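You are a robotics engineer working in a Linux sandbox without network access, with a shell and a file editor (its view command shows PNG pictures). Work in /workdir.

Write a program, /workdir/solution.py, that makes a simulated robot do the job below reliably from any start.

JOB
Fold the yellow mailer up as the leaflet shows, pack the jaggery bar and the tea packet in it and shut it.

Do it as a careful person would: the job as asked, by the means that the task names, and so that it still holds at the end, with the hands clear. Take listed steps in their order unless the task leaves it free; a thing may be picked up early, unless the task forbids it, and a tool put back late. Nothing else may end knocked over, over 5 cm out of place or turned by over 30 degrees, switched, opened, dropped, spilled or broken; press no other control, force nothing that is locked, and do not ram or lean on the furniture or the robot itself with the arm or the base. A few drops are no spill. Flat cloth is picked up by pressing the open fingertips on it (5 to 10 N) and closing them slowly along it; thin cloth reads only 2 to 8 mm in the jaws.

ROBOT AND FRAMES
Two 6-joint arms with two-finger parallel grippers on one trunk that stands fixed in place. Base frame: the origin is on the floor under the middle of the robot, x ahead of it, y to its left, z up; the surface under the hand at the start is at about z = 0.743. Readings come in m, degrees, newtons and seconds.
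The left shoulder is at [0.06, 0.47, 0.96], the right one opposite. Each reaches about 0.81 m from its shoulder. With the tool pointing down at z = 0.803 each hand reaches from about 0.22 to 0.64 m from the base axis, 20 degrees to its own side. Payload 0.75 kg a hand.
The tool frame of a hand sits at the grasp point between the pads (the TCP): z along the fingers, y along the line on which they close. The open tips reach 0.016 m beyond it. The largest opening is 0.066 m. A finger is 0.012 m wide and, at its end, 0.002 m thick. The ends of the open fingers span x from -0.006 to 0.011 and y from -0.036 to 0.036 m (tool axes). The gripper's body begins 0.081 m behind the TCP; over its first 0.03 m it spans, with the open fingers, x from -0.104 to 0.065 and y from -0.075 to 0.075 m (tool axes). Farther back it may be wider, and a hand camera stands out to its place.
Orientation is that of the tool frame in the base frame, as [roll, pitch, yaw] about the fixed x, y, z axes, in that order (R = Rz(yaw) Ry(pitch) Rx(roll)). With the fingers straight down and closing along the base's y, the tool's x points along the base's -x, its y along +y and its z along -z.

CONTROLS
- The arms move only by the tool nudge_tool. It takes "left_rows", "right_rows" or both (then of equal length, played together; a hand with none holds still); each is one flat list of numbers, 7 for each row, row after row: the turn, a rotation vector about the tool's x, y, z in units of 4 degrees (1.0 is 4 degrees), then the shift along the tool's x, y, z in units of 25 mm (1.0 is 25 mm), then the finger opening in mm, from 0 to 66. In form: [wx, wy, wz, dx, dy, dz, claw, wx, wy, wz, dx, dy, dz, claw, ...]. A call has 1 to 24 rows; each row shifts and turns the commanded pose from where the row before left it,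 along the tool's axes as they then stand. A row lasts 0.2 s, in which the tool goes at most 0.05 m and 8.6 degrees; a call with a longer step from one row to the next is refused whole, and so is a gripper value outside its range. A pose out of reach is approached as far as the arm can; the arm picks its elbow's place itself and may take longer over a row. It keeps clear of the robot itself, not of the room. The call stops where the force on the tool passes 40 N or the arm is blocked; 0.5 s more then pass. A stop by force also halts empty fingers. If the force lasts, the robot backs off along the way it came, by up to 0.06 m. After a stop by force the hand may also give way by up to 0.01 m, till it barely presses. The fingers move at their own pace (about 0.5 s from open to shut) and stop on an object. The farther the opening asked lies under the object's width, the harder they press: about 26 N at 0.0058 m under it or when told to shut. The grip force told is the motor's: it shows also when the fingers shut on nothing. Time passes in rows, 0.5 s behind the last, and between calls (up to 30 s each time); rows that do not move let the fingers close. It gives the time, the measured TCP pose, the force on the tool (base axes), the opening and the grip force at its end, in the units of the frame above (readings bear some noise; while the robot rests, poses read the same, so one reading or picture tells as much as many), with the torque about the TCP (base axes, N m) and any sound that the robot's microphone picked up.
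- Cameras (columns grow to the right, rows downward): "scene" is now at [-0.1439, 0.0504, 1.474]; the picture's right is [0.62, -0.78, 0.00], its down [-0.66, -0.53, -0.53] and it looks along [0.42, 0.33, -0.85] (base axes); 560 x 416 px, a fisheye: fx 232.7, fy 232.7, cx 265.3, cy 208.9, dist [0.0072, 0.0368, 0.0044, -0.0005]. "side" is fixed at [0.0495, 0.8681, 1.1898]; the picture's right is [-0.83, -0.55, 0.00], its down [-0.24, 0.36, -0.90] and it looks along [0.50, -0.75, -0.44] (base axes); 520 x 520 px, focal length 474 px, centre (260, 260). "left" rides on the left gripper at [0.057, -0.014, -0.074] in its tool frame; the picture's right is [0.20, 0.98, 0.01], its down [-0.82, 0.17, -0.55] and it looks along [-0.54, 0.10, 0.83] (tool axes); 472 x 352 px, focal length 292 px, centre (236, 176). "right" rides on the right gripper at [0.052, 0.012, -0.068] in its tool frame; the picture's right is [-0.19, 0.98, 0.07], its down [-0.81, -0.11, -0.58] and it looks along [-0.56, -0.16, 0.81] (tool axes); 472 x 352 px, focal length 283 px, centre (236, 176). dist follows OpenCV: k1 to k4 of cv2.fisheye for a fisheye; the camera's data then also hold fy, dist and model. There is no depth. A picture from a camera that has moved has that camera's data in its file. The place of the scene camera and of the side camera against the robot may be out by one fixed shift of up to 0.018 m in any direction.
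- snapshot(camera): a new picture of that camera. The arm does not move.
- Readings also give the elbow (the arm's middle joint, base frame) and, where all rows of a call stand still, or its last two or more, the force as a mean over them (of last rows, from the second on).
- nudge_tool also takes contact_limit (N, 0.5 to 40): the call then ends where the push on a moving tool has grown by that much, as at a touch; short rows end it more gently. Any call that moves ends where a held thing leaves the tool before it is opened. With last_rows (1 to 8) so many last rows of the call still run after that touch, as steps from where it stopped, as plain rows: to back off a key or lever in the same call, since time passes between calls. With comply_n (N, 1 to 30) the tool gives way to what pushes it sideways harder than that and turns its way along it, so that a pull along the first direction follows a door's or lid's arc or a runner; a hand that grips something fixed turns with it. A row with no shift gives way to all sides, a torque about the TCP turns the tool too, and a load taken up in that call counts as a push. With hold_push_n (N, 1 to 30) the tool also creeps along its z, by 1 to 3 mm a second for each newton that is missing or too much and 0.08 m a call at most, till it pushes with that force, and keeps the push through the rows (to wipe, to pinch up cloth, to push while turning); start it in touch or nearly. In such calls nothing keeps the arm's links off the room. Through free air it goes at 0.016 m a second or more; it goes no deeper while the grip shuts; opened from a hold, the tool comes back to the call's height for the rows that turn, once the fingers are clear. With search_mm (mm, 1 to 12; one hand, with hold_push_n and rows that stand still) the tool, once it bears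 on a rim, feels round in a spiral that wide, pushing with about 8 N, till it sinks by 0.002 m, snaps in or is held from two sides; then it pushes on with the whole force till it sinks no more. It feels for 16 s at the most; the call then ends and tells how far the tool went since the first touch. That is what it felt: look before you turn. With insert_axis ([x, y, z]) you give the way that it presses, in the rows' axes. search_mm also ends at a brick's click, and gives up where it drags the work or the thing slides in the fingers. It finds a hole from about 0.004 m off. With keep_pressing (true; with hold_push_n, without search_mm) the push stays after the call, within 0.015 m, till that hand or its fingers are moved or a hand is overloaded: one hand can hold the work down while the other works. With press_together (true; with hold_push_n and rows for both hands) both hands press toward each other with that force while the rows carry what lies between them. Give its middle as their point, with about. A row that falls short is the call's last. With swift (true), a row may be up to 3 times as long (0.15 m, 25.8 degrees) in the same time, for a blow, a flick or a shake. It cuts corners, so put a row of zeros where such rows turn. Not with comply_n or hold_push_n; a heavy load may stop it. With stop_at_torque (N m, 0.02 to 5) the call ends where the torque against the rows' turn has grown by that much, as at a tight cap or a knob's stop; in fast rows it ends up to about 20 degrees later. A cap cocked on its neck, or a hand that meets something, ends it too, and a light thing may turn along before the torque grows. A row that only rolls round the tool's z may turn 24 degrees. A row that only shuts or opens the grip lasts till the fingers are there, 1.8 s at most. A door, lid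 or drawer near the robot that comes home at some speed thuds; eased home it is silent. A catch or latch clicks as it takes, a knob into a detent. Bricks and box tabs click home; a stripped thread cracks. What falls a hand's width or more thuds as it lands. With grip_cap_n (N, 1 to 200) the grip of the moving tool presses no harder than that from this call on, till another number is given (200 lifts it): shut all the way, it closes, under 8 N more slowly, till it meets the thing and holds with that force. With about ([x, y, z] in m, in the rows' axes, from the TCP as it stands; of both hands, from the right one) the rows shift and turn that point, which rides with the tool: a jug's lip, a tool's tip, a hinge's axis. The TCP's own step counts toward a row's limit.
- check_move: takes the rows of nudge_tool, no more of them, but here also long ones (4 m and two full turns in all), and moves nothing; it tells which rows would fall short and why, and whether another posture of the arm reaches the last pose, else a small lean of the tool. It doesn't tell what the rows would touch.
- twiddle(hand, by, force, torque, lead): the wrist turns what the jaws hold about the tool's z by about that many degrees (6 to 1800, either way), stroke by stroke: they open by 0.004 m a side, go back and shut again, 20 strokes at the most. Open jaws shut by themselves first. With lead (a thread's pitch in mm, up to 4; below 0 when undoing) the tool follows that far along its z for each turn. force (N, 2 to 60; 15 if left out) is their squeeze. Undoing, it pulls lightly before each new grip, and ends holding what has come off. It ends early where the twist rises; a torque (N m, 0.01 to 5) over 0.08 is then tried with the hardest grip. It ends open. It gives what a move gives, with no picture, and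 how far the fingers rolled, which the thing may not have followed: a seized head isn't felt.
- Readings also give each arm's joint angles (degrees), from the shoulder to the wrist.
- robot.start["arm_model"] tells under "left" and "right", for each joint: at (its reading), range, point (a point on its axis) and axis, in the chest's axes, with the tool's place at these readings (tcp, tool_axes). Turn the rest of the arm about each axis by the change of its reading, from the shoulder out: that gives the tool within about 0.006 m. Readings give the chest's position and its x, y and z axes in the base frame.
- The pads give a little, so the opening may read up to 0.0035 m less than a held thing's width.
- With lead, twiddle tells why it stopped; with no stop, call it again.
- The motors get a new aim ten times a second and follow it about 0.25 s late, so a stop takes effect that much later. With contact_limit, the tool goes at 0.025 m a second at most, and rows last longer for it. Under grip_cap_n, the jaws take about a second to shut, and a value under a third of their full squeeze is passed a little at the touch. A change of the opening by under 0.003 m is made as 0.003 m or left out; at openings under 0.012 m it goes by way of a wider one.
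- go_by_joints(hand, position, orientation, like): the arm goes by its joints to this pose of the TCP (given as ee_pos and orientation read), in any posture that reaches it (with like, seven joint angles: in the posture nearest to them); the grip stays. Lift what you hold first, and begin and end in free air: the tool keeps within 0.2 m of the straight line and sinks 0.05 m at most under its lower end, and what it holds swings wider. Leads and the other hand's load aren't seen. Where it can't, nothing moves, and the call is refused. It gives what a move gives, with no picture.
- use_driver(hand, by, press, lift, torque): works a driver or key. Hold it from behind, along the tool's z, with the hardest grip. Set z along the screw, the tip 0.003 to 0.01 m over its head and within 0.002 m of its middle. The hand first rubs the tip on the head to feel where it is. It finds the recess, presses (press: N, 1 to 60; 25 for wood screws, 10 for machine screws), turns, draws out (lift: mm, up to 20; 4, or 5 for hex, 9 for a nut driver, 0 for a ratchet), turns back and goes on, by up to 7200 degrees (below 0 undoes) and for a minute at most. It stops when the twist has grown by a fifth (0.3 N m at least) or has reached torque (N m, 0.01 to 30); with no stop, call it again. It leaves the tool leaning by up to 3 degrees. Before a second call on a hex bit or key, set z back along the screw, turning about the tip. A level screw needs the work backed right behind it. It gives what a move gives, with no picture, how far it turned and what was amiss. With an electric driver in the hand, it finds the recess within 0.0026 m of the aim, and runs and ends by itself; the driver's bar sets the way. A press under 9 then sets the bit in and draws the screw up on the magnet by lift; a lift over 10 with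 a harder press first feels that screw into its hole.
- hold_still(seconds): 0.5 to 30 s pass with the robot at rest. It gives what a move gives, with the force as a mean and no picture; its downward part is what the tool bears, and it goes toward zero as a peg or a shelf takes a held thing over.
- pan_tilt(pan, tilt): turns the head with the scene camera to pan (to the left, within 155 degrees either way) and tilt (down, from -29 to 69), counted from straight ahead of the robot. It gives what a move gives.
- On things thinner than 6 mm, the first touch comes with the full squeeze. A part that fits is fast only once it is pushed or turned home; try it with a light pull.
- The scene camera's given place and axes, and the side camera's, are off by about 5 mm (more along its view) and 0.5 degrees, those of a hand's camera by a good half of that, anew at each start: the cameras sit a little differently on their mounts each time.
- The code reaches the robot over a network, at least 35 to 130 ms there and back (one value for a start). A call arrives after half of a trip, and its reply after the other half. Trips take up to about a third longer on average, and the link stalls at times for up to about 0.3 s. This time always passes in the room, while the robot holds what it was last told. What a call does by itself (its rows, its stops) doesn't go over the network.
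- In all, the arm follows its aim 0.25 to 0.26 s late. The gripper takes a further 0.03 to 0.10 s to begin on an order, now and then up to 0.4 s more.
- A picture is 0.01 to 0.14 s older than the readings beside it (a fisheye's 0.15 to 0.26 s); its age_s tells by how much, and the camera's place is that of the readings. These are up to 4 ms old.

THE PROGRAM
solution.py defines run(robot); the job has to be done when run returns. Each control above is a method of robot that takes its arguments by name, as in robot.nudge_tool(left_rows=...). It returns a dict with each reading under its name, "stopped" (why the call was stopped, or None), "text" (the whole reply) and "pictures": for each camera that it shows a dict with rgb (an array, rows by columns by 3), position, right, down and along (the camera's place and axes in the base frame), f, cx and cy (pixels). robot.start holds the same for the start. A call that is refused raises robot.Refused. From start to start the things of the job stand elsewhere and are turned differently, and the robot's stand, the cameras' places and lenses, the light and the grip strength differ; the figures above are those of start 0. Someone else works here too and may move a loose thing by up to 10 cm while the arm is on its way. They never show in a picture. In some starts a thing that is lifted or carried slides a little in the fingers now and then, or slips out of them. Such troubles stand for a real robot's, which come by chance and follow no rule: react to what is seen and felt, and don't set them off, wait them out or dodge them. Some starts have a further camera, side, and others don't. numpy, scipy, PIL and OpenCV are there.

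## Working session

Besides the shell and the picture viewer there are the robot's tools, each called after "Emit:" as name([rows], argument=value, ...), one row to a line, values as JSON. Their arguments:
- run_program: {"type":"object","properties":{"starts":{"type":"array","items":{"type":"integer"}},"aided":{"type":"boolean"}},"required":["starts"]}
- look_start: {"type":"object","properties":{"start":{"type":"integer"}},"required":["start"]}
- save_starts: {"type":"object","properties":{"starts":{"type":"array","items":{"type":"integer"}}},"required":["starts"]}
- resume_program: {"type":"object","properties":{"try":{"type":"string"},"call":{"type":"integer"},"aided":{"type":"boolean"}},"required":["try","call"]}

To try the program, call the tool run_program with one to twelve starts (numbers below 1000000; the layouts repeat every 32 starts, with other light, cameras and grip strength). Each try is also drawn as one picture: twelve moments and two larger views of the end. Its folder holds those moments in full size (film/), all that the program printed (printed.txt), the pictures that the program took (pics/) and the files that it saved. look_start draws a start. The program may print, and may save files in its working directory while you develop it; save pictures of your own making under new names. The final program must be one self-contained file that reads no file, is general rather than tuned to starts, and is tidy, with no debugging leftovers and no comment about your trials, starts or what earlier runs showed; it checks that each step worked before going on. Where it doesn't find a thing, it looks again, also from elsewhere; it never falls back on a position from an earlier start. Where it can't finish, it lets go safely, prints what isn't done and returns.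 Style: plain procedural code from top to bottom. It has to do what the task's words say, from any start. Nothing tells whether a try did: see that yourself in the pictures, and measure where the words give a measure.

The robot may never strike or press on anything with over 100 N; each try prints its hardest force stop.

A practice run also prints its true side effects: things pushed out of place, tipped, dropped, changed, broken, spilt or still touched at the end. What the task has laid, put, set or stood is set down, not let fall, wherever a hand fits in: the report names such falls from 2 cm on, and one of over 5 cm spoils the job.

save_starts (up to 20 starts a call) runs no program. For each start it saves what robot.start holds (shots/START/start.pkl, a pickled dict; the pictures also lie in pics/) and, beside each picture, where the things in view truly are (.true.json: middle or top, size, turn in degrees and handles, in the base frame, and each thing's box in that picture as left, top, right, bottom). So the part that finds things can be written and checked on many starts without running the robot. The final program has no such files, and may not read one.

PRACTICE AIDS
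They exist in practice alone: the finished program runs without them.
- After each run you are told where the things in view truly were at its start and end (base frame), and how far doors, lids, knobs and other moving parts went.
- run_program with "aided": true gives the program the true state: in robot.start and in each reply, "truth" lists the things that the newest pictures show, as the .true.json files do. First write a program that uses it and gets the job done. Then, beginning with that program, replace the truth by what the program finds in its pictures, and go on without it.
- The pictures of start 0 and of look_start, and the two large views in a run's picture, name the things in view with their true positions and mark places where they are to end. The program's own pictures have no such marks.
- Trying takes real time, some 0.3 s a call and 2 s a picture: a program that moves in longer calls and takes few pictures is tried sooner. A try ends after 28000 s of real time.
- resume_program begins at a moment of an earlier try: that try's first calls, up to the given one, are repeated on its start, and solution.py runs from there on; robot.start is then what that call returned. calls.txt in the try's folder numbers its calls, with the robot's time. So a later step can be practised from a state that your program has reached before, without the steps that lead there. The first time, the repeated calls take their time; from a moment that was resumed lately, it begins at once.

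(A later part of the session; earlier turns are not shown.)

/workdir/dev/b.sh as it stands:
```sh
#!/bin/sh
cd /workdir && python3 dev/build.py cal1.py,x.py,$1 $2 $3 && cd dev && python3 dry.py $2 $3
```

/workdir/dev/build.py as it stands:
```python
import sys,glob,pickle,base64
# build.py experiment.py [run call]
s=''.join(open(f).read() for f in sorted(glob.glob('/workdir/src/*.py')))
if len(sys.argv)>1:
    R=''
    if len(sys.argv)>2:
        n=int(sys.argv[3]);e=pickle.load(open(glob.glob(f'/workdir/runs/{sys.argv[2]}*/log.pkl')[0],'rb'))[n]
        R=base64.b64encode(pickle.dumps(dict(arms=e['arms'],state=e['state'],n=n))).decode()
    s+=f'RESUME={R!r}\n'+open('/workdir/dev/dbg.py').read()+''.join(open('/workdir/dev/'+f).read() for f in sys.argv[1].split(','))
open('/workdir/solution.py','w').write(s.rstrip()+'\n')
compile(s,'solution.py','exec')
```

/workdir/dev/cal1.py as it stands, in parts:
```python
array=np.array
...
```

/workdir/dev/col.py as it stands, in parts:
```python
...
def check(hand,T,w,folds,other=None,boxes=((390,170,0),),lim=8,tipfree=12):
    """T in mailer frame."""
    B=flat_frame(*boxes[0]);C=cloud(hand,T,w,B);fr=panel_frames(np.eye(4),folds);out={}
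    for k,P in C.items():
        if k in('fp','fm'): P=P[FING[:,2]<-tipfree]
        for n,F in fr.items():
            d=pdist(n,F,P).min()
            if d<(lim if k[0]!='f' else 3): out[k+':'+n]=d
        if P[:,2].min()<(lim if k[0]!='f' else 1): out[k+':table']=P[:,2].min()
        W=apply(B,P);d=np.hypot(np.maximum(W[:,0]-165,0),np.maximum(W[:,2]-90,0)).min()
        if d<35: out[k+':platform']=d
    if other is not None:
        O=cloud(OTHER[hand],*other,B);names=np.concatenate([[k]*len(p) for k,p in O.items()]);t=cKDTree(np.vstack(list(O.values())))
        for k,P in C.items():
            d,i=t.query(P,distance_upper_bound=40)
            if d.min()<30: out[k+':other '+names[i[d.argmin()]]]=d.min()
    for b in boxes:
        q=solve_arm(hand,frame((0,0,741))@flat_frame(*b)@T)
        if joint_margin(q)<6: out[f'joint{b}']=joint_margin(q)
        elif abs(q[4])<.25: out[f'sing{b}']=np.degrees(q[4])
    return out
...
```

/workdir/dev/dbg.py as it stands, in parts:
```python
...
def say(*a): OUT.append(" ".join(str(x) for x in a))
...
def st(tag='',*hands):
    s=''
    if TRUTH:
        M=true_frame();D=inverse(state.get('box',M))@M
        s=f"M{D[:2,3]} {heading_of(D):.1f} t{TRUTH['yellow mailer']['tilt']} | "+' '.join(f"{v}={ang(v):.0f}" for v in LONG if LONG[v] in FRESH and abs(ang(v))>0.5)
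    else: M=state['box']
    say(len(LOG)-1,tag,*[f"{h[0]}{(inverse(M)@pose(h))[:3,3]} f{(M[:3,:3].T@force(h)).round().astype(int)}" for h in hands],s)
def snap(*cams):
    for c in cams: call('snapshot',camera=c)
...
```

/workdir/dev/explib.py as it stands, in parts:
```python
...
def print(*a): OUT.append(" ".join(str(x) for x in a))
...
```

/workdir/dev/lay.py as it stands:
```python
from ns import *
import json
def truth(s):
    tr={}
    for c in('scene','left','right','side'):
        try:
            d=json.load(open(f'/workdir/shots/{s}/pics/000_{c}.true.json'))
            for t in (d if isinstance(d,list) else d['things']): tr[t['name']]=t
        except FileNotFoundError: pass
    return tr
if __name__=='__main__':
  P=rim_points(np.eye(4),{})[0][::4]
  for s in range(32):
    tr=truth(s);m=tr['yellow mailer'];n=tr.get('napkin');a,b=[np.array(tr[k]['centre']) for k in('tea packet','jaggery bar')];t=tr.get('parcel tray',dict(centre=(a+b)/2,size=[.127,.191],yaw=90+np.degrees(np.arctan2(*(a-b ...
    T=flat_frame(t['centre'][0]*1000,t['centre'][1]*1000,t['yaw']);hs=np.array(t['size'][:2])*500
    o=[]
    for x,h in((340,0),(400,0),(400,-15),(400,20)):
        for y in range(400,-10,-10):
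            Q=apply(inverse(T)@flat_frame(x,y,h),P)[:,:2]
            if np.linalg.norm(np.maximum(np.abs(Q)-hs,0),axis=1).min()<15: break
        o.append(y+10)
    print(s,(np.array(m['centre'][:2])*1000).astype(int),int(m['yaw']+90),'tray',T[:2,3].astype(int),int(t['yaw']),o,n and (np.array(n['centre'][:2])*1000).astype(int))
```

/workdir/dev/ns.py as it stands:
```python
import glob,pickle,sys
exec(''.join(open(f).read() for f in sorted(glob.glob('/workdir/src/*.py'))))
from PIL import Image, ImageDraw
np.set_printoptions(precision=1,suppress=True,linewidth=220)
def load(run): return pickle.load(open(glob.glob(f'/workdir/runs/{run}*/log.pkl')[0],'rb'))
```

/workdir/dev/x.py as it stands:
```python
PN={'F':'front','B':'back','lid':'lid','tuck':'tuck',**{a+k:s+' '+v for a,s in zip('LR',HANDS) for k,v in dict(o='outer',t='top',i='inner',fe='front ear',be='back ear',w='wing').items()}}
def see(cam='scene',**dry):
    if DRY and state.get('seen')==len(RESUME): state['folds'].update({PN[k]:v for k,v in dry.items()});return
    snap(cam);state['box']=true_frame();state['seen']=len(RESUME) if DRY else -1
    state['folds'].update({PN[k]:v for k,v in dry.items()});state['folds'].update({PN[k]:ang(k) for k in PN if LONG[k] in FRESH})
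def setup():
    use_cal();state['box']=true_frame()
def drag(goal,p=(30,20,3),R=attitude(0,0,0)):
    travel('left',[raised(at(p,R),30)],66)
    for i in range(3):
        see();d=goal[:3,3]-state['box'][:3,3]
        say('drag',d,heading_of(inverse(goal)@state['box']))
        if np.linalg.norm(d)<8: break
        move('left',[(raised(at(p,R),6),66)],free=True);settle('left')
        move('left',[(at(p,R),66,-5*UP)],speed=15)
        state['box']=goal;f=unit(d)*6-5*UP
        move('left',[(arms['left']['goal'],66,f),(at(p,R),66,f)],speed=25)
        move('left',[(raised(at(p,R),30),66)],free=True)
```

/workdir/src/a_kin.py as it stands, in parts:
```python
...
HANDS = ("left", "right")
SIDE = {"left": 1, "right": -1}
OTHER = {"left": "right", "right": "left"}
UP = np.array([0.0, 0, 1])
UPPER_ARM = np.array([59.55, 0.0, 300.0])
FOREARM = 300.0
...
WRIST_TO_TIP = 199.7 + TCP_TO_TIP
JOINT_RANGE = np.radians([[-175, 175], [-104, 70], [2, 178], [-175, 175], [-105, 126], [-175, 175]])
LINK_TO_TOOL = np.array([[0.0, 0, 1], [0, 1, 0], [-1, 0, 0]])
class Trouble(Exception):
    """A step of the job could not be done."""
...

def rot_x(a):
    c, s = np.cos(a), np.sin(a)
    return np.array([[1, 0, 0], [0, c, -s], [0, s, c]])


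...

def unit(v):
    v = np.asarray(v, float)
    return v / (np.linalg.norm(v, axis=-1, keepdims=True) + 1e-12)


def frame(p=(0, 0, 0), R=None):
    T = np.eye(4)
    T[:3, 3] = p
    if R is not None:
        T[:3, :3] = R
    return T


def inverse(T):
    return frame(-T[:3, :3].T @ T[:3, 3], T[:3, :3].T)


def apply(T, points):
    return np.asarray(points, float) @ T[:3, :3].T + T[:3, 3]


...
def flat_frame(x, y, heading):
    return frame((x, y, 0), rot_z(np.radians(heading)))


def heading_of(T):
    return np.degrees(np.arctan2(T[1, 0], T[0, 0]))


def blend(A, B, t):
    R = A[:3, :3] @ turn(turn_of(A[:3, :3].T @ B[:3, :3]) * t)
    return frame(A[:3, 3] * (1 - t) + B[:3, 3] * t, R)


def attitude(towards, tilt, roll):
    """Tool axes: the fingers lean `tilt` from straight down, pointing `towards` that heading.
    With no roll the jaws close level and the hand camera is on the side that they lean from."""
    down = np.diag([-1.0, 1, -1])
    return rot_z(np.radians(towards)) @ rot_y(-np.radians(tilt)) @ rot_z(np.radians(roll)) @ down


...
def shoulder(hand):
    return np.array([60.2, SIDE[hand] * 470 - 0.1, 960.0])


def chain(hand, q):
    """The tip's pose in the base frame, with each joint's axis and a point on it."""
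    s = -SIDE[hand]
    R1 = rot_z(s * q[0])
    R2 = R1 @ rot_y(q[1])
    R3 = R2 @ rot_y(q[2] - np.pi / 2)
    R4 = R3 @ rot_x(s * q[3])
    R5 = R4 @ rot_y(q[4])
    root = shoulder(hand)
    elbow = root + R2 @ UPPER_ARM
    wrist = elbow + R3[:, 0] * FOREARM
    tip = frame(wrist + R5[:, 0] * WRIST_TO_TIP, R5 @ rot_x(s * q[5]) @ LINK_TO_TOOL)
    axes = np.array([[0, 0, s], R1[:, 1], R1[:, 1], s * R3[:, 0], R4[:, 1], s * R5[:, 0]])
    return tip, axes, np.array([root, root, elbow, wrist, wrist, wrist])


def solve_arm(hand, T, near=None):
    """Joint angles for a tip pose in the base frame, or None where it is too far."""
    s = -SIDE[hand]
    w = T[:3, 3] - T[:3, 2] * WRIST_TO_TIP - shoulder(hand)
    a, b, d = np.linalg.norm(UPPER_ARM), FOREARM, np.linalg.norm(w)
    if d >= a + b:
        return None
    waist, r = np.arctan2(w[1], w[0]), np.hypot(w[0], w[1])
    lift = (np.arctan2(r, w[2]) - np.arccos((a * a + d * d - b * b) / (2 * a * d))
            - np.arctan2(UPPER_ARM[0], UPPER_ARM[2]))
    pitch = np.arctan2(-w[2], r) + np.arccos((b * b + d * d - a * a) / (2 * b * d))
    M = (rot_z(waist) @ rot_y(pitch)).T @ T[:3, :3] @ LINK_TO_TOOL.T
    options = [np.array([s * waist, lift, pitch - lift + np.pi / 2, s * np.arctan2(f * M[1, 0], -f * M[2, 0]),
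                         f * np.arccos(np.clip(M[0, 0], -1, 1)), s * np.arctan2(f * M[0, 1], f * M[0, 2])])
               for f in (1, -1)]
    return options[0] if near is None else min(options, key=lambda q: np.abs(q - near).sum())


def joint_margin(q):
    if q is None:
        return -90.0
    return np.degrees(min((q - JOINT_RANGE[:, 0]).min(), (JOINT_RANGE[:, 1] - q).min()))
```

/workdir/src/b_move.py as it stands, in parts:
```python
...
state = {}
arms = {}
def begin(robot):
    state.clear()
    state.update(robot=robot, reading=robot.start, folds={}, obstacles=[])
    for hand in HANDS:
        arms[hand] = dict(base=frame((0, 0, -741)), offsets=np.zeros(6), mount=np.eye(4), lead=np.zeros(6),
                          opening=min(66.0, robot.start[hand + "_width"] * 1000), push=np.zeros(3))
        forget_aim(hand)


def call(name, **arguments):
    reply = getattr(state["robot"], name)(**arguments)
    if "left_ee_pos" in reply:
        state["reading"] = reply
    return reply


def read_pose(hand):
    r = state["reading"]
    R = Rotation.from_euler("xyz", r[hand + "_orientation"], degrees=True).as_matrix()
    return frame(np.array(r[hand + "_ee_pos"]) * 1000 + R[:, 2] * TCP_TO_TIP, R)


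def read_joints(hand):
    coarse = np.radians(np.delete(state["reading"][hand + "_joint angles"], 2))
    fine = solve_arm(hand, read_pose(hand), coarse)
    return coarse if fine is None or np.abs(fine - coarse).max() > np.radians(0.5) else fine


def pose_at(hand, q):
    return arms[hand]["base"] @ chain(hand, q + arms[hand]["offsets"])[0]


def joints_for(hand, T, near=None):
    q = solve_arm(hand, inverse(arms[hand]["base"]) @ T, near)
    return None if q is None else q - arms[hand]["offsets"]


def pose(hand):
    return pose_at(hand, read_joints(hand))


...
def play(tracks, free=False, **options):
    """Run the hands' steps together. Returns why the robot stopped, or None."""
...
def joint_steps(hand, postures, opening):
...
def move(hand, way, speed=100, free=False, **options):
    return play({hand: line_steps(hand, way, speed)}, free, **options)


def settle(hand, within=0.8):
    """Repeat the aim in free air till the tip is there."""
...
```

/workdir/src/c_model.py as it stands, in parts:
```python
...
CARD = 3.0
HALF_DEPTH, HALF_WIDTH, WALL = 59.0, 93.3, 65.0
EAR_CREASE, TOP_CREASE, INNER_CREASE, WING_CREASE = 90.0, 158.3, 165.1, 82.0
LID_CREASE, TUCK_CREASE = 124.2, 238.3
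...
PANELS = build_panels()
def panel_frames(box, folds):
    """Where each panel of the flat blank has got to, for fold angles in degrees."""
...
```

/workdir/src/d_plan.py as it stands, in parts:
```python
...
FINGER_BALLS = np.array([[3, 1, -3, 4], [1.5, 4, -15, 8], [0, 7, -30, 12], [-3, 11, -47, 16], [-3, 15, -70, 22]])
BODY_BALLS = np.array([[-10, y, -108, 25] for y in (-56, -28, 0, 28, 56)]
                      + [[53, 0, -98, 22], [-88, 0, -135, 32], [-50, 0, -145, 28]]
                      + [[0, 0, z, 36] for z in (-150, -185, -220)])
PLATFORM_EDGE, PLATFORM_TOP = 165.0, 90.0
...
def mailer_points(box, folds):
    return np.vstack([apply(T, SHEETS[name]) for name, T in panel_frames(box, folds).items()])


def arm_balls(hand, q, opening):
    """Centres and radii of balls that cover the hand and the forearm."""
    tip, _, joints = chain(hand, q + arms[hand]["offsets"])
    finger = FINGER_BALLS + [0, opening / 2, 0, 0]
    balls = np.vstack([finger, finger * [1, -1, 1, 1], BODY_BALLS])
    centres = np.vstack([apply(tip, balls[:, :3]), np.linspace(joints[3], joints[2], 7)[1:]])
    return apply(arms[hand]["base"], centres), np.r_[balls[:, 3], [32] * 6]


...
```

```bash
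cd /workdir; cp -r src /tmp/src_v1; python3 - <<'EOF'
p='src/a_kin.py';s=open(p).read()
a=s.index('def rot_x');b=s.index('def unit')
s=s[:a]+'''def rot_about(axis, angle):
    i, j = (axis + 1) % 3, (axis + 2) % 3
    R = np.zeros(np.shape(angle) + (3, 3))
    R[..., axis, axis] = 1
    R[..., i, i] = R[..., j, j] = np.cos(angle)
    R[..., j, i], R[..., i, j] = np.sin(angle), -np.sin(angle)
    return R


def rot_x(angle):
    return rot_about(0, angle)


def rot_y(angle):
    return rot_about(1, angle)


def rot_z(angle):
    return rot_about(2, angle)


def cos_sin(degrees):
    return np.cos(np.radians(degrees)), np.sin(np.radians(degrees))


'''+s[b:]
s=s.replace('''    T = np.eye(4)
    T[:3, 3] = p
    if R is not None:
        T[:3, :3] = R
''','''    T = np.zeros(np.shape(p)[:-1] + (4, 4))
    T[..., :3, :3], T[..., :3, 3], T[..., 3, 3] = R, p, 1
''').replace('R=None):','R=np.eye(3)):')
a=s.index('def chain')
s=s[:a]+'''def chain(hand, q):
    """The tip's pose in the base frame, with each joint's axis and a point on it. Also for many postures at once."""
    s = -SIDE[hand]
    R1 = rot_z(s * q[..., 0])
    R2 = R1 @ rot_y(q[..., 1])
    R3 = R2 @ rot_y(q[..., 2] - np.pi / 2)
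    R4 = R3 @ rot_x(s * q[..., 3])
    R5 = R4 @ rot_y(q[..., 4])
    elbow = shoulder(hand) + R2 @ UPPER_ARM
    wrist = elbow + R3[..., 0] * FOREARM
    root = np.broadcast_to(shoulder(hand), wrist.shape)
    tip = frame(wrist + R5[..., 0] * WRIST_TO_TIP, R5 @ rot_x(s * q[..., 5]) @ LINK_TO_TOOL)
    axes = np.stack([s * R1[..., 2], R1[..., 1], R1[..., 1], s * R3[..., 0], R4[..., 1], s * R5[..., 0]], -2)
    return tip, axes, np.stack([root, root, elbow, wrist, wrist, wrist], -2)


def solve_arm(hand, T):
    """The two postures, wrist bent down and up, for tip poses in the base frame. Too far gives an elbow below 0."""
    s = -SIDE[hand]
    w = T[..., :3, 3] - T[..., :3, 2] * WRIST_TO_TIP - shoulder(hand)
    a, b, far = np.linalg.norm(UPPER_ARM), FOREARM, np.linalg.norm(w, axis=-1)
    d = np.clip(far, 10, a + b - 0.01)
    waist, r = np.arctan2(w[..., 1], w[..., 0]), np.hypot(w[..., 0], w[..., 1])
    lift = (np.arctan2(r, w[..., 2]) - np.arccos((a * a + d * d - b * b) / (2 * a * d))
            - np.arctan2(UPPER_ARM[0], UPPER_ARM[2]))
    pitch = np.arctan2(-w[..., 2], r) + np.arccos((b * b + d * d - a * a) / (2 * b * d))
    elbow = np.where(far > d, -(far - d) / 200, pitch - lift + np.pi / 2)
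    M = np.swapaxes(rot_z(waist) @ rot_y(pitch), -1, -2) @ T[..., :3, :3] @ LINK_TO_TOOL.T
    return np.array([np.stack([s * waist, lift, elbow, s * np.arctan2(f * M[..., 1, 0], -f * M[..., 2, 0]),
                               f * np.arccos(np.clip(M[..., 0, 0], -1, 1)),
                               s * np.arctan2(f * M[..., 0, 1], f * M[..., 0, 2])], -1) for f in (1, -1)])


def nearest(postures, near):
    return min(postures, key=lambda q: np.abs(q - near).sum())


def joint_margin(q):
    return np.degrees(min((q - JOINT_RANGE[:, 0]).min(), (JOINT_RANGE[:, 1] - q).min()))


'''
s=s.replace('[2, 178]','[20, 178]')
open(p,'w').write(s)
p='src/b_move.py';s=open(p).read()
s=s.replace('fine = solve_arm(hand, read_pose(hand), coarse)','fine = nearest(solve_arm(hand, read_pose(hand)), coarse)').replace('fine is None or ','')
a=s.index('def joints_for');b=s.index('def pose(hand)')
s=s[:a]+'''def postures_for(hand, T):
    return solve_arm(hand, inverse(arms[hand]["base"]) @ T) - arms[hand]["offsets"]


def joints_for(hand, T, near):
    return nearest(postures_for(hand, T), near)


'''+s[b:]
open(p,'w').write(s)
p='src/d_plan.py';s=open(p).read()
a=s.index('def arm_balls')
s=s[:a]+'''def arm_balls(hand, postures, opening):
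    """Centres (posture by ball) and radii of balls that cover the hand and the forearm."""
    tip, _, joints = chain(hand, np.atleast_2d(postures) + arms[hand]["offsets"])
    finger = FINGER_BALLS + [0, opening / 2, 0, 0]
    balls = np.vstack([finger, finger * [1, -1, 1, 1], BODY_BALLS])
    on_hand = balls[:, :3] @ np.swapaxes(tip[:, :3, :3], 1, 2) + tip[:, None, :3, 3]
    on_forearm = np.linspace(joints[:, 3], joints[:, 2], 7, axis=1)[:, 1:]
    return apply(arms[hand]["base"], np.concatenate([on_hand, on_forearm], 1)), np.r_[balls[:, 3], [32] * 6]


def platform_gap(centres, radii):
    beyond = np.maximum(centres[..., [0, 2]] - [PLATFORM_EDGE, PLATFORM_TOP], 0)
    return (np.linalg.norm(beyond, axis=-1) - radii).min()


def plan_path(hand, goal, opening):
    """Postures that lead to `goal` clear of the mailer, the other arm, the robot and the things on the table."""
    things = cKDTree(np.vstack([mailer_points(state["box"], state["folds"]), state["obstacles"]]))
    other = OTHER[hand]
    other_centres, other_radii = arm_balls(other, arms[other]["q"], arms[other]["opening"])

    def gaps(postures):
        centres, radii = arm_balls(hand, postures, max(opening, arms[hand]["opening"]))
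        apart = np.linalg.norm(centres[:, :, None] - other_centres, axis=-1) - radii[:, None] - other_radii
        return np.minimum([(things.query(centres, distance_upper_bound=60)[0] - radii).min() - 18, apart.min() - 30,
                           (centres[..., 2] - radii).min() - 20, platform_gap(centres, radii) - 30], 0)

    def ways_out(q):
        T = pose_at(hand, q)
        home = unit((shoulder(hand) - T[:3, 3]) * [1, 1, 0])
        shifts = [-60 * T[:3, 2], -140 * T[:3, 2], 70 * UP, 150 * UP, 100 * home + 50 * UP, 130 * home + 150 * UP,
                  (0, 130 * SIDE[hand], 60), 100 * home + (290 - T[2, 3]) * UP]
        return [p for p in (joints_for(hand, frame(shift) @ T, q) for shift in shifts) if joint_margin(p) > 2]

    start = arms[hand]["q"]
    outs, ins = ways_out(start), ways_out(goal)
    nodes = [start, goal, *outs, *ins]
    allowed = [gaps(start) - 2, gaps(goal) - 2]
    checked = {}

    def intrusion(a, b):
        if (a, b) not in checked:
            count = int(np.degrees(np.abs(nodes[b] - nodes[a]) @ [1, 1, 1, 0.3, 0.4, 0.2]) / 3) + 2
            limit = np.min([np.zeros(4)] + [allowed[i] for i in (a, b) if i < 2], axis=0)
            checked[a, b] = max((limit - gaps(np.linspace(nodes[a], nodes[b], count))).max(), 0)
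        return checked[a, b]

    firsts = [[]] + [[2 + i] for i in range(len(outs))]
    lasts = [[]] + [[2 + len(outs) + i] for i in range(len(ins))]
    paths = sorted(([0, *a, *b, 1] for a in firsts for b in lasts),
                   key=lambda path: sum(np.linalg.norm(nodes[b] - nodes[a]) for a, b in zip(path, path[1:])))
    clear = next((path for path in paths if not any(intrusion(a, b) for a, b in zip(path, path[1:]))), None)
    best = clear or min(paths, key=lambda path: sum(intrusion(a, b) for a, b in zip(path, path[1:])))
    if not clear: say('  no clear path', hand, [round(intrusion(a, b)) for a, b in zip(best, best[1:])]) #D
    return [nodes[i] for i in best[1:]]


def densely(poses):
    dense = poses[:1]
    for A, B in zip(poses, poses[1:]):
        count = int(np.linalg.norm(A[:3, :3] - B[:3, :3]) / 0.25 + np.linalg.norm(A[:3, 3] - B[:3, 3]) / 60) + 1
        dense += [blend(A, B, i / count) for i in range(1, count)] + [B]
    return np.array(dense)


def follow(hand, poses):
    """The postures in which the arm follows closely spaced poses best, and their margin in degrees."""
    options = [(q, min(joint_margin(q), (50 - np.degrees(np.abs(np.diff(q, axis=0)).max(initial=0))) / 2))
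               for q in postures_for(hand, poses)]
    return max(options, key=lambda option: min(option[1], 10))


def travel(hand, poses, opening):
    """Go through free air to the first of the poses, ready for the rest of them."""
    postures, margin = follow(hand, densely(poses))
    if margin < 0:
        raise Trouble("a pose is out of the %s arm's reach" % hand)
    for _ in range(2):
        if not play({hand: joint_steps(hand, plan_path(hand, postures[0], opening), opening)}, free=True):
            return
    raise Trouble("the %s arm was stopped on its way" % hand)


def find_place(tasks, near, folds=None):
    """The place for the mailer nearest to `near` at which the hands can follow their ways: (hand, way) pairs."""
    things = cKDTree(state["obstacles"])
    card = mailer_points(np.eye(4), {**state["folds"], **(folds or {})})[::3]
    tasks = [(hand, densely([point[0] for point in way]), max(point[1] for point in way)) for hand, way in tasks]

    def room(box, least):
        points = apply(box, card)
        margin = min(things.query(points, distance_upper_bound=40)[0].min() - 12, platform_gap(points, 10),
                     on_table(apply(box, PANELS["floor"][3])).min() - 5)
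        for hand, poses, opening in tasks:
            if margin > least:
                postures, spare = follow(hand, box @ poses)
                margin = min(margin, spare)
            if margin > least:
                centres, radii = arm_balls(hand, postures, opening)
                margin = min(margin, platform_gap(centres, radii) - 22,
                             (things.query(centres, distance_upper_bound=60)[0] - radii).min() - 5)
        return margin

    best = (None, -90.0)
    shifts = np.mgrid[-160:161:20, -300:301:20, -60:61:10].reshape(3, -1).T
    for x, y, heading in shifts[np.argsort(np.linalg.norm(shifts * [1, 1, 2.5], axis=1))]:
        box = flat_frame(near[0, 3] + x, near[1, 3] + y, heading_of(near) + heading)
        best = max(best, (box, room(box, best[1])), key=lambda option: option[1])
        if best[1] >= 8:
            break
    state['room'] = best[1] #D
    return best[0]


def on_table(points):
    """How far points lie inside the table's edges."""
    return (state["edges"][:, 2] - points[:, :2] @ state["edges"][:, :2].T).min(axis=1)


'''
open(p,'w').write(s)
EOF
sed -i 's/folds={}, obstacles=\[\])/folds={name: 0.0 for name in PANELS})/' src/b_move.py
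cat > src/e_ops.py <<'EOF'
# ---------------------------------------------------------------- handling the mailer

# A way is a list of waypoints (pose, opening[, push]) in the mailer's frame.
PAD_MIDDLE = 3.1
FRONT, BACK = (-1, 0), (1, 0)


def axes(pointing, closing):
    z = unit(pointing)
    x = unit(np.cross(closing, z))
    return np.column_stack([x, np.cross(z, x), z])


def at(point, R, y=0.0):
    """The pose that puts the fingers' end, or the place y along the jaws' line, at a point."""
    return frame(np.asarray(point, float) - R @ [PAD_MIDDLE, y, 0], R)


def raised(T, height):
    return frame((0, 0, height)) @ T


def backed(T, distance):
    return T @ frame((0, 0, -distance))


def swing(crease, outward, radius, angle, lift=0.0):
    """A point of a panel that is folded up by `angle`; `lift` counts from its middle towards its inner face."""
    c, s = cos_sin(angle)
    return np.array([*crease, CARD / 2]) + np.array([*outward, 0]) * (radius * c - lift * s) + UP * (radius * s + lift * c)


def inward(outward, angle):
    return swing((0, 0), outward, 0, angle, 1) - UP * CARD / 2


def width(hand):
    return state["reading"][hand + "_width"] * 1000


def approach(hand, way):
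    travel(hand, [state["box"] @ point[0] for point in way], way[0][1])


def work(hand, way, speed=100, **options):
    box = state["box"]
    return move(hand, [(box @ T, opening, *(box[:3, :3] @ p for p in push)) for T, opening, *push in way],
                speed, **options)


def grip(hand, opening, cap=200, push=(0, 0, 0)):
    arms[hand]["opening"] = opening
    return move(hand, [(arms[hand]["goal"], opening, push)], grip_cap_n=cap)


def withdraw(hand, distance=90, height=30):
    T, opening = arms[hand]["goal"], arms[hand]["opening"]
    move(hand, [(raised(T, height / 2), opening), (backed(raised(T, height), distance), opening)], free=True)


def let_go(hand, distance=60, opening=24):
    grip(hand, opening)
    withdraw(hand, distance, 10)


def pin_way(point, R, press):
    T = raised(at(point, R), 5 * abs(R[2, 0]))
    return [(raised(T, 30), 66), (raised(T, 6), 66), (T, 66), (T, 66, -press * UP)]


def pin(hand, way):
    """Hold the mailer down with the ends of the open fingers."""
    approach(hand, way)
    work(hand, way[1:2], free=True)
    settle(hand, 2)
    work(hand, way[2:], 20)


def pry(hand, crease, outward, depth, angle, flip, cap=10, press=17):
    """Tip a flat panel up: one finger bears down at the crease, the other squeezes the edge and swings it."""
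    outward = np.array([*outward, 0.0])
    edge = np.array([*crease, 0]) + outward * depth

    def swung(a):
        c, s = cos_sin(a)
        return axes(outward * s - UP * c, flip * (outward * c + UP * s))

    def by_edge(gap, height):
        return at(edge + outward * gap + UP * height, swung(-7), flip * 33)

    approach(hand, [(by_edge(3.5, 35), 66)])
    work(hand, [(by_edge(3.5, 5), 66)], free=True)
    settle(hand)
    work(hand, [(by_edge(3.5, 1), 66), (by_edge(-2, 0), 66, -3 * outward - 2 * UP)], 8)
    toe = apply(inverse(state["box"]) @ pose(hand), (PAD_MIDDLE, flip * 33, 0))
    heel = toe - 66 * outward + CARD * UP
    work(hand, [(at(heel, swung(-2.5), -flip * 33), 66, -6 * UP)])
    work(hand, [(at(heel, swung(-2.5), -flip * 33), 66, -press * UP)])
    grip(hand, 0, cap, -press * UP)
    work(hand, [(at(heel, swung(a), -flip * 33), 0, -press * UP) for a in [*range(-2, 6), *np.linspace(6, angle, 12)]])
    st(f'pried w{width(hand):.1f}', hand) #D
    opening = 66 if width(hand) > depth - 8 else 0
    grip(hand, opening, push=-6 * UP)
    T = arms[hand]["goal"]
    move(hand, [(T, opening), (backed(T, 12), opening), (raised(backed(T, 20), 60), opening)], free=True)


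def carry(hand, goal, height=8):
    held = inverse(state["box"]) @ arms[hand]["goal"]
    way = [raised(blend(state["box"], goal, t) @ held, height) for t in np.linspace(0, 1, 5)] + [goal @ held]
    move(hand, [(T, 0) for T in way])
    state["box"] = goal


EOF
cat > src/f_job.py <<'EOF'
# ---------------------------------------------------------------- the folds

def fork_at(angle, y):
    """The left hand's open jaws round the lid's wing, one finger under it."""
    tilt, opening = np.interp(angle, (0, 45), (56, 76)), np.interp(angle, (0, 40), (50, 30))
    R = axes(attitude(-90, tilt, 0)[:, 2], inward(BACK, angle))
    return at(swing((HALF_DEPTH, y), BACK, 135, angle, -CARD / 2), R, -opening / 2), opening


def lift_back():
    approach("left", [(raised(fork_at(0, 146)[0], 60), 50)])
    pin("right", pin_way((-15, -60, CARD), attitude(80, 50, 0), 27))
    see() #D
    work("left", [(raised(fork_at(0, 146)[0], 3), 50)], free=True)
    settle("left")
    work("left", [fork_at(0, 144), fork_at(0, 124)], 20)
    work("left", [(*fork_at(a, np.interp(a, (3, 50), (124, 80))), 2 * inward(BACK, a))
                  for a in (3, 6, 10, 15, 20, 30, 40, 50, 60, 70, 80)], 70)
    st('forked', 'left') #D
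    work("left", [fork_at(a, 80) for a in (70, 60, 50, 40, 35)] + [fork_at(35, 160)], free=True)
    withdraw("right", 0)


def pusher_at(angle, y=72, push=0):
    radius = np.interp(angle, (100, 120, 140, 155), (135, 100, 68, 52))
    R = attitude(-90, np.interp(angle, (100, 160), (72, 45)), 0)
    point = swing((HALF_DEPTH, y), BACK, radius, angle, -3 - 3 * abs(cos_sin(angle)[0]))
    return at(point, R), 0, push * inward(BACK, angle)


def crease_back(start):
    pin("right", pin_way((0, -180, CARD), attitude(80, 45, 0), 27))
    approach("left", [pusher_at(start - 10, 165)])
    work("left", [pusher_at(start - 10)], free=True)
    work("left", [pusher_at(a, push=np.interp(a, (100, 140, 174), (2, 6, 20))) for a in np.linspace(start, 174, 15)], 70)
    call("hold_still", seconds=12)
    work("left", [pusher_at(a) for a in range(170, 75, -10)] + [pusher_at(80, 170)], 80, free=True)


def chisel_at(angle, radius, push=0, opening=24):
    """The left hand's lower finger under the front wall."""
    R = attitude(0, 90 - max(angle, 48), -90)
    point = swing((-HALF_DEPTH, -45), FRONT, radius, angle, -CARD / 2)
    return at(point + UP, R, -np.sign(R[0, 1]) * max(opening, CARD) / 2), opening, push * inward(FRONT, max(angle, 30))


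def lift_front():
    approach("left", [(raised(chisel_at(0, 74)[0], 35), 24)])
    pin("right", pin_way((-5, -80, CARD), attitude(80, 52, 0), 36))
    see() #D
    work("left", [(raised(chisel_at(0, 74)[0], 4), 24)], free=True)
    settle("left")
    work("left", [(chisel_at(0, 72)[0], 24, -1.5 * UP), (chisel_at(0, 56)[0], 24, (2, 0, -1.5))], 15)
    work("left", [chisel_at(a, np.interp(a, (0, 50), (56, 52)), 4) for a in np.linspace(4, 50, 11)], 40)
    work("left", [chisel_at(45, 44, 2), chisel_at(42, 34, 1), chisel_at(46, 34, 2, 8)], 30)
    grip("left", 0)
    st(f'pinched w{width("left"):.1f}', 'left') #D
    withdraw("right", 130)
    work("left", [(chisel_at(a, 34, 0, 0)[0], 0, -3 * UP) for a in range(55, 106, 10)])
    work("left", [chisel_at(a, 34, 0, 0) for a in range(100, 59, -10)])


def on_front(hand, angle=90, radius=36, lean=46):
    """The jaws round the front wall, leaning in its plane towards the hand's own side."""
    s, (c, n) = SIDE[hand], cos_sin(lean)
    pointing = -c * (swing((0, 0), FRONT, 1, angle) - UP * CARD / 2) - [0, s * n, 0]
    return at(swing((-HALF_DEPTH, s * 38), FRONT, radius, angle), axes(pointing, -s * inward(FRONT, angle)))


def hold_way(hand, angle):
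    return [(on_front(hand, angle, 85), 30), (on_front(hand, angle), 30)] + [
        (on_front(hand, a), 0) for a in np.linspace(angle, 90, 6)]


def hold_front(hand):
    way = hold_way(hand, max(state["folds"]["front"], 51))
    approach(hand, way)
    settle(hand, 2)
    work(hand, way[1:2], 60, free=True)
    grip(hand, 0)
    work(hand, way[2:])


def ear_way(side, wall):
    """Open jaws come from the side; one finger ploughs the ear round till both press it flat on its wall."""
    s, out = SIDE[side], {"front": -1, "back": 1}[wall]
    lean, start = state["folds"][wall], min(state["folds"]["%s %s ear" % (side, wall)], 0) - 25

    def finger(angle, radius, height, opening=66):
        c, n = cos_sin(angle)
        R = attitude(-90 * s, np.interp(height, (16, 42), (54, 70)), 0) if out > 0 else attitude(-90 * s, 50, 180)
        point = swing((out * HALF_DEPTH, s * (EAR_CREASE + radius * c)), (out, 0), height,
                      lean if height < 20 else 90, radius * n)
        return at(point, R, -out * np.sign(R[0, 1]) * opening / 2), opening

    if wall == "back":
        way = [finger(a, 46, 14) for a in (start, 0, 20, 40, 60, 80, 100, 70)]
        way += [finger(35, 46, 19), finger(35, 40, 42), finger(60, 38, 42), finger(80, 36, 42)]
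    else:
        way = [finger(a, 38, 42) for a in (start, 0, 20, 40, 60, 80)]
    return [(backed(way[0][0], 45), 66), *way, finger(100, 35, 42, 58), finger(120, 36, 42, 48),
            finger(140, 38, 42, 36), (finger(170, 30, 42, 10)[0], 14)]


def wing_way(side):
    s = SIDE[side]
    lid = panel_frames(np.eye(4), state["folds"])["lid"]
    R = axes(attitude(-90 * s, 68, 0)[:, 2], s * lid[:3, 2])

    def finger(angle, radius, opening=66):
        c, n = cos_sin(angle)
        point = apply(lid, (LID_CREASE + 48, s * (WING_CREASE + radius * c), CARD / 2 + radius * n))
        return at(point, R, s * opening / 2), opening

    way = [finger(a, 42) for a in range(-25, 96, 20)]
    return [(backed(way[0][0], 45), 66), *way, finger(110, 38, 58), finger(125, 38, 48), finger(140, 38, 36),
            (finger(170, 30, 10)[0], 14)]


def fold_flap(hand, way, seconds=0):
    approach(hand, way)
    work(hand, way[1:2], free=True)
    work(hand, way[2:-1], 50)
    st('ploughed', hand) #D
    work(hand, way[-1:], 25)
    grip(hand, 0, 20)
    st(f'flap shut w{width(hand):.1f}', hand) #D
    if seconds:
        call("hold_still", seconds=seconds)
    shut = way[-1][0]
    work(hand, [(shut, 40), (backed(shut, 25), 66), (backed(shut, 75), 66)], 70, free=True)


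def roller_at(side, outer, over, tilt, opening, push=0, reach=46):
    """A finger's end on the inner side wall, which has been rolled `over` the outer wall's top."""
    s = SIDE[side]
    folds = {side + " outer": outer, side + " top": over / 2, side + " inner": over / 2}
    inner = panel_frames(np.eye(4), folds)[side + " inner"]
    R = rot_x(-s * np.radians(tilt)) @ attitude(0, np.interp(outer, (0, 60), (0, 24)), 0)
    return at(apply(inner, (0, s * (INNER_CREASE + reach), 0)), R, -s * opening / 2), opening, push * inner[:3, 2]


def roll_way(side):
    under = [(raised(roller_at(side, 0, 0, 50, 0, reach=reach)[0], height), 0)
             for reach, height in ((80, 20), (72, 4), (54, 4))]
    return under + [roller_at(side, *row) for row in (
        (10, 0, 55, 0, 1), (25, 0, 60, 0, 2), (40, 0, 60, 0, 2), (55, 5, 55, 0, 2), (70, 10, 45, 0, 2),
        (85, 15, 35, 0, 3), (90, 30, 28, 15, 4), (90, 50, 18, 35, 5), (90, 70, 8, 55, 5), (90, 90, 0, 66, 5),
        (90, 105, 0, 66, 5), (90, 120, 0, 60, 5), (90, 135, 0, 48, 5), (90, 150, 0, 36, 4), (90, 165, 0, 24, 2),
        (90, 180, 0, 12))]


def roll_side(hand, side):
    way, holder = roll_way(side), OTHER[hand]
    approach(hand, way)
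    held = arms[holder]["goal"]
    move(holder, [(raised(held, 28), 0)])
    work(hand, way[1:3], 50, free=True)
    move(holder, [(held, 0)], 50)
    work(hand, way[3:], 50)
    st(f'rolled w{width(hand):.0f}', hand) #D
    grip(hand, 0, 14, -15 * UP)
    for depth in (4, 8, 12):
        work(hand, [(raised(way[-1][0], -depth), 0, -20 * UP)], 20)
        snap('side'); st(f'down w{width(hand):.1f}', hand) #D
    work(hand, [(raised(way[-1][0], -8), 0)])
    grip(hand, 36)
    work(hand, [(backed(way[-1][0], 70), 36)], free=True)
EOF
cat >> dev/lay.py <<'EOF'
def obstacles(s):
    tr=truth(s);a,b=[np.array(tr[k]['centre']) for k in('tea packet','jaggery bar')]
    tr.setdefault('parcel tray',dict(centre=(a+b)/2,size=[.127,.191,.012],yaw=90+np.degrees(np.arctan2(*(a-b)[1::-1]))))
    P=[np.array([(675+z*.3,y,z) for y in range(-200,500,12) for z in range(0,300,12)])]
    for k in('parcel tray','tea packet','jaggery bar'):
        t=tr[k];h=np.array(t['size'])*500
        P.append(apply(flat_frame(t['centre'][0]*1000,t['centre'][1]*1000,t['yaw']),np.mgrid[-h[0]:h[0]:14j,-h[1]:h[1]:14j,2:2*h[2]+3:2j].reshape(3,-1).T))
    return np.vstack(P)
EOF
cd dev; cat > /tmp/t.py <<'EOF'
from lay import *
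import time
for h in HANDS: arms[h]=dict(base=frame((0,0,-741)),offsets=np.zeros(6))
state['edges']=np.array([[-1,0,-235.]])
f=lambda T:f"({T[0,3]:.0f},{T[1,3]:.0f},{heading_of(T):.0f})m{state['room']:.0f}"
for s in (0,1,2,4,8,9,10,18,21,23,25,28,30):
    state['obstacles']=obstacles(s);F=state['folds']={n:0 for n in PANELS};t0=time.time();o=[]
    A=find_place([('left',[fork_at(0,146),fork_at(50,80),fork_at(80,80)]),('left',[pusher_at(a) for a in(30,100,130,170)]),('right',pin_way((-15,-60,3),attitude(80,50,0),1))],flat_frame(370,170,0));o+=[f(A)]
    F['back']=86
    A=find_place([('left',[chisel_at(0,74),chisel_at(46,34),chisel_at(105,34)]),('right',pin_way((-5,-80,3),attitude(80,52,0),1))],A);o+=[f(A)]
    F['front']=58;A=find_place([('right',hold_way('right',58))],A);o+=[f(A)]
    F['front']=90;H=lambda h:(h,[(on_front(h),0),(raised(on_front(h),28),0)])
    A=find_place([H('right'),('left',ear_way('left','front')),('left',ear_way('left','back')),('left',roll_way('left')),('left',wing_way('left'))],A);o+=[f(A)]
    F.update({'left '+k:90 for k in('outer','top','inner','front ear','back ear','wing')})
    A=find_place([H('left'),('right',ear_way('right','front')),('right',ear_way('right','back'))],A);o+=[f(A)]
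    F.update({'right '+k:90 for k in('front ear','back ear')})
    B=find_place([H('left'),('right',roll_way('right'))],A);o+=[f(B)]
    print(s,*o,round(time.time()-t0))
EOF
python3 - < /tmp/t.py
```

```text
0 (330,190,0)m17 (470,250,-10)m-4 (370,250,10)m-3 (370,230,-10)m9 (350,-50,10)m-10 (330,130,-10)m7 19
1 (350,170,0)m14 (450,130,10)m10 (450,130,10)m11 (450,130,0)m10 (450,130,-10)m9 (430,110,10)m11 1
2 (350,170,0)m14 (450,130,10)m10 (450,130,10)m11 (450,130,0)m10 (430,130,-10)m9 (410,130,10)m9 1
4 (350,170,0)m14 (450,130,10)m10 (450,130,10)m11 (450,130,0)m10 (450,170,-20)m10 (590,-10,0)m7 7
8 (350,210,-10)m8 (470,250,-10)m-7 (350,250,20)m-3 (370,230,-10)m9 (530,50,-30)m-11 (610,-70,0)m-7 23
9 (330,210,0)m11 (450,250,-10)m-6 (350,230,20)m4 (370,230,-10)m9 (370,-30,0)m-11 (330,-270,0)m3 19
10 (350,210,-10)m10 (470,190,-10)m8 (550,90,0)m9 (410,210,0)m8 (530,-30,-10)m9 (530,-30,0)m13 8
18 (350,170,0)m14 (470,150,0)m10 (450,150,10)m10 (450,150,0)m12 (450,170,-20)m10 (490,70,10)m11 2
21 (350,190,0)m12 (470,190,-10)m8 (370,190,20)m9 (390,190,0)m9 (470,190,-20)m5 (330,130,-10)m7 12
23 (350,170,0)m10 (470,170,-10)m10 (410,170,20)m8 (410,170,0)m9 (470,170,-20)m8 (590,-30,0)m10 10
25 (350,170,0)m10 (470,190,-10)m8 (410,170,20)m8 (410,170,0)m9 (450,210,-20)m5 (590,-30,0)m10 12
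28 (350,170,0)m14 (470,210,-10)m3 (450,110,-40)m9 (370,130,-20)m9 (350,-130,10)m5 (370,-230,10)m9 9
30 (350,170,0)m13 (470,190,-10)m8 (370,190,20)m10 (390,190,0)m9 (550,150,-30)m4 (590,-30,0)m10 10
```

```bash
cd /workdir
python3 - <<'EOF'
p='src/f_job.py';s=open(p).read()
a=s.index('def on_front');b=s.index('def ear_way')
s=s[:a]+'''def hold_way(side, lean, y=38):
    """The jaws go round the front wall, leaning in its plane towards that side, and stand it upright."""
    s, (c, n) = SIDE[side], cos_sin(lean)

    def on_wall(angle, radius):
        pointing = -c * (swing((0, 0), FRONT, 1, angle) - UP * CARD / 2) - [0, s * n, 0]
        return at(swing((-HALF_DEPTH, s * y), FRONT, radius, angle), axes(pointing, -s * inward(FRONT, angle)))

    start = max(state["folds"]["front"], 51)
    return [(on_wall(start, 90), 34), (on_wall(start, 36), 34)] + [(on_wall(a, 36), 0) for a in np.linspace(start, 91, 4)]


def hold_front(hand, way):
    approach(hand, way)
    settle(hand, 2)
    work(hand, way[1:2], 60, free=True)
    grip(hand, 0)
    work(hand, way[2:])


def tuck_way(side, most=110):
    s = SIDE[side]

    def on_tuck(angle):
        tuck = panel_frames(np.eye(4), {**state["folds"], "tuck": angle})["tuck"]
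        return at(apply(tuck, (TUCK_CREASE + 32, s * 48, CARD / 2)), axes((0, -s, 0), s * tuck[:3, 2]))

    start = on_tuck(state["folds"]["tuck"])
    return ([(backed(start, 55), 44), (start, 44)] + [(on_tuck(a), 0) for a in np.linspace(10, most, 8)]
            + [(on_tuck(a), 0) for a in np.linspace(most, most * 0.55, 4)])


def crease_tuck(hand, way):
    approach(hand, way)
    work(hand, way[1:2], free=True)
    grip(hand, 0)
    work(hand, way[2:10])
    snap('scene'); st('tuck', hand) #D
    work(hand, way[10:])
    let_go(hand, 60, 34)


'''+s[b:]
open(p,'w').write(s)
p='dev/x.py';s=open(p).read()
s=s[:s.index('def setup')]+'''def prep():
    state['folds']={**{n:0. for n in PANELS},**state['folds']};state['obstacles']=np.array([[389.,-300,20]]);state['edges']=np.array([[-1,0,-235.]])
'''
open(p,'w').write(s)
p='dev/col.py';s=open(p).read()
s=s.replace("@box@T)\n","@box@T)[0]\n").replace("@flat_frame(*b)@T)\n","@flat_frame(*b)@T);q=max(q,key=joint_margin)\n")
open(p,'w').write(s)
EOF
cat > dev/e3.py <<'EOF'
def main():
    prep();grip('left',36);withdraw('left',70,0);see();st('start')
    crease_tuck('left',tuck_way('left'));see(tuck=55);st('tuck')
    fold_flap('left',wing_way('left'),3);see(Lw=98);st('wing')
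    let_go('right',110);see(F=84);st('free')
    w=hold_way('left',0,25);hold_front('left',w);carry('left',flat_frame(440,190,-90),30);carry('left',flat_frame(440,160,-180),30);let_go('left',80);see();st('turned')
    approach('left',[(at((-20,-200,120),attitude(90,30,180)),66)])
    hold_front('right',hold_way('left',48));see(F=90);st('held','right')
    fold_flap('left',ear_way('right','front'));see(Rfe=95);st('fe')
    fold_flap('left',ear_way('right','back'));see(Rbe=95);st('be')
    if state['folds']['right back ear']<70: return
    roll_side('left','right');see(Ro=90,Rt=90,Ri=90);st('rolled')
    fold_flap('left',wing_way('right'),3);see(Rw=98);st('wing');snap('side')
EOF
dev/b.sh e3.py 045 179 | cut -c1-200 | sed 's/f[pm]:[A-Za-z ]* -\?[0-2]\(; \|$\)//g' | grep ':.* .* .*[0-9]\|dry\|Tr'
```

```text
crease_tuck:761/work:595 l rail:Lwing 7; 
crease_tuck:763/work:595 l rail:Lwing 7; fm:tuck 3
crease_tuck:764/let_go:610/grip:601 l rail:Lwing 7
crease_tuck:764/let_go:611/withdraw:606 l rail:Lwing 7
fold_flap:806/work:595 l rail:Lwing 3
fold_flap:808/work:595 l rail:Lwing 3; 
fold_flap:809/grip:601 l rail:Lwing 3
fold_flap:814/work:595 l rail:Lwing 3
carry:659 l rail:tuck -1; rail:Lwing -1; wrist:tuck -1; rail:lid -1; motor:tuck -1; motor:lid -1; cam:tuck -1; cam:Lwing -1; motor:Lwing -0;
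let_go:610/grip:601 l fp:front 3
let_go:611/withdraw:606 l fp:front 3; rail:tuck -1
approach:590 l rail:tuck 5
run:895 main:930 hold_front:738 approach:590 travel:506 Trouble("a pose is out of the right arm's reach")
dry time 69
```

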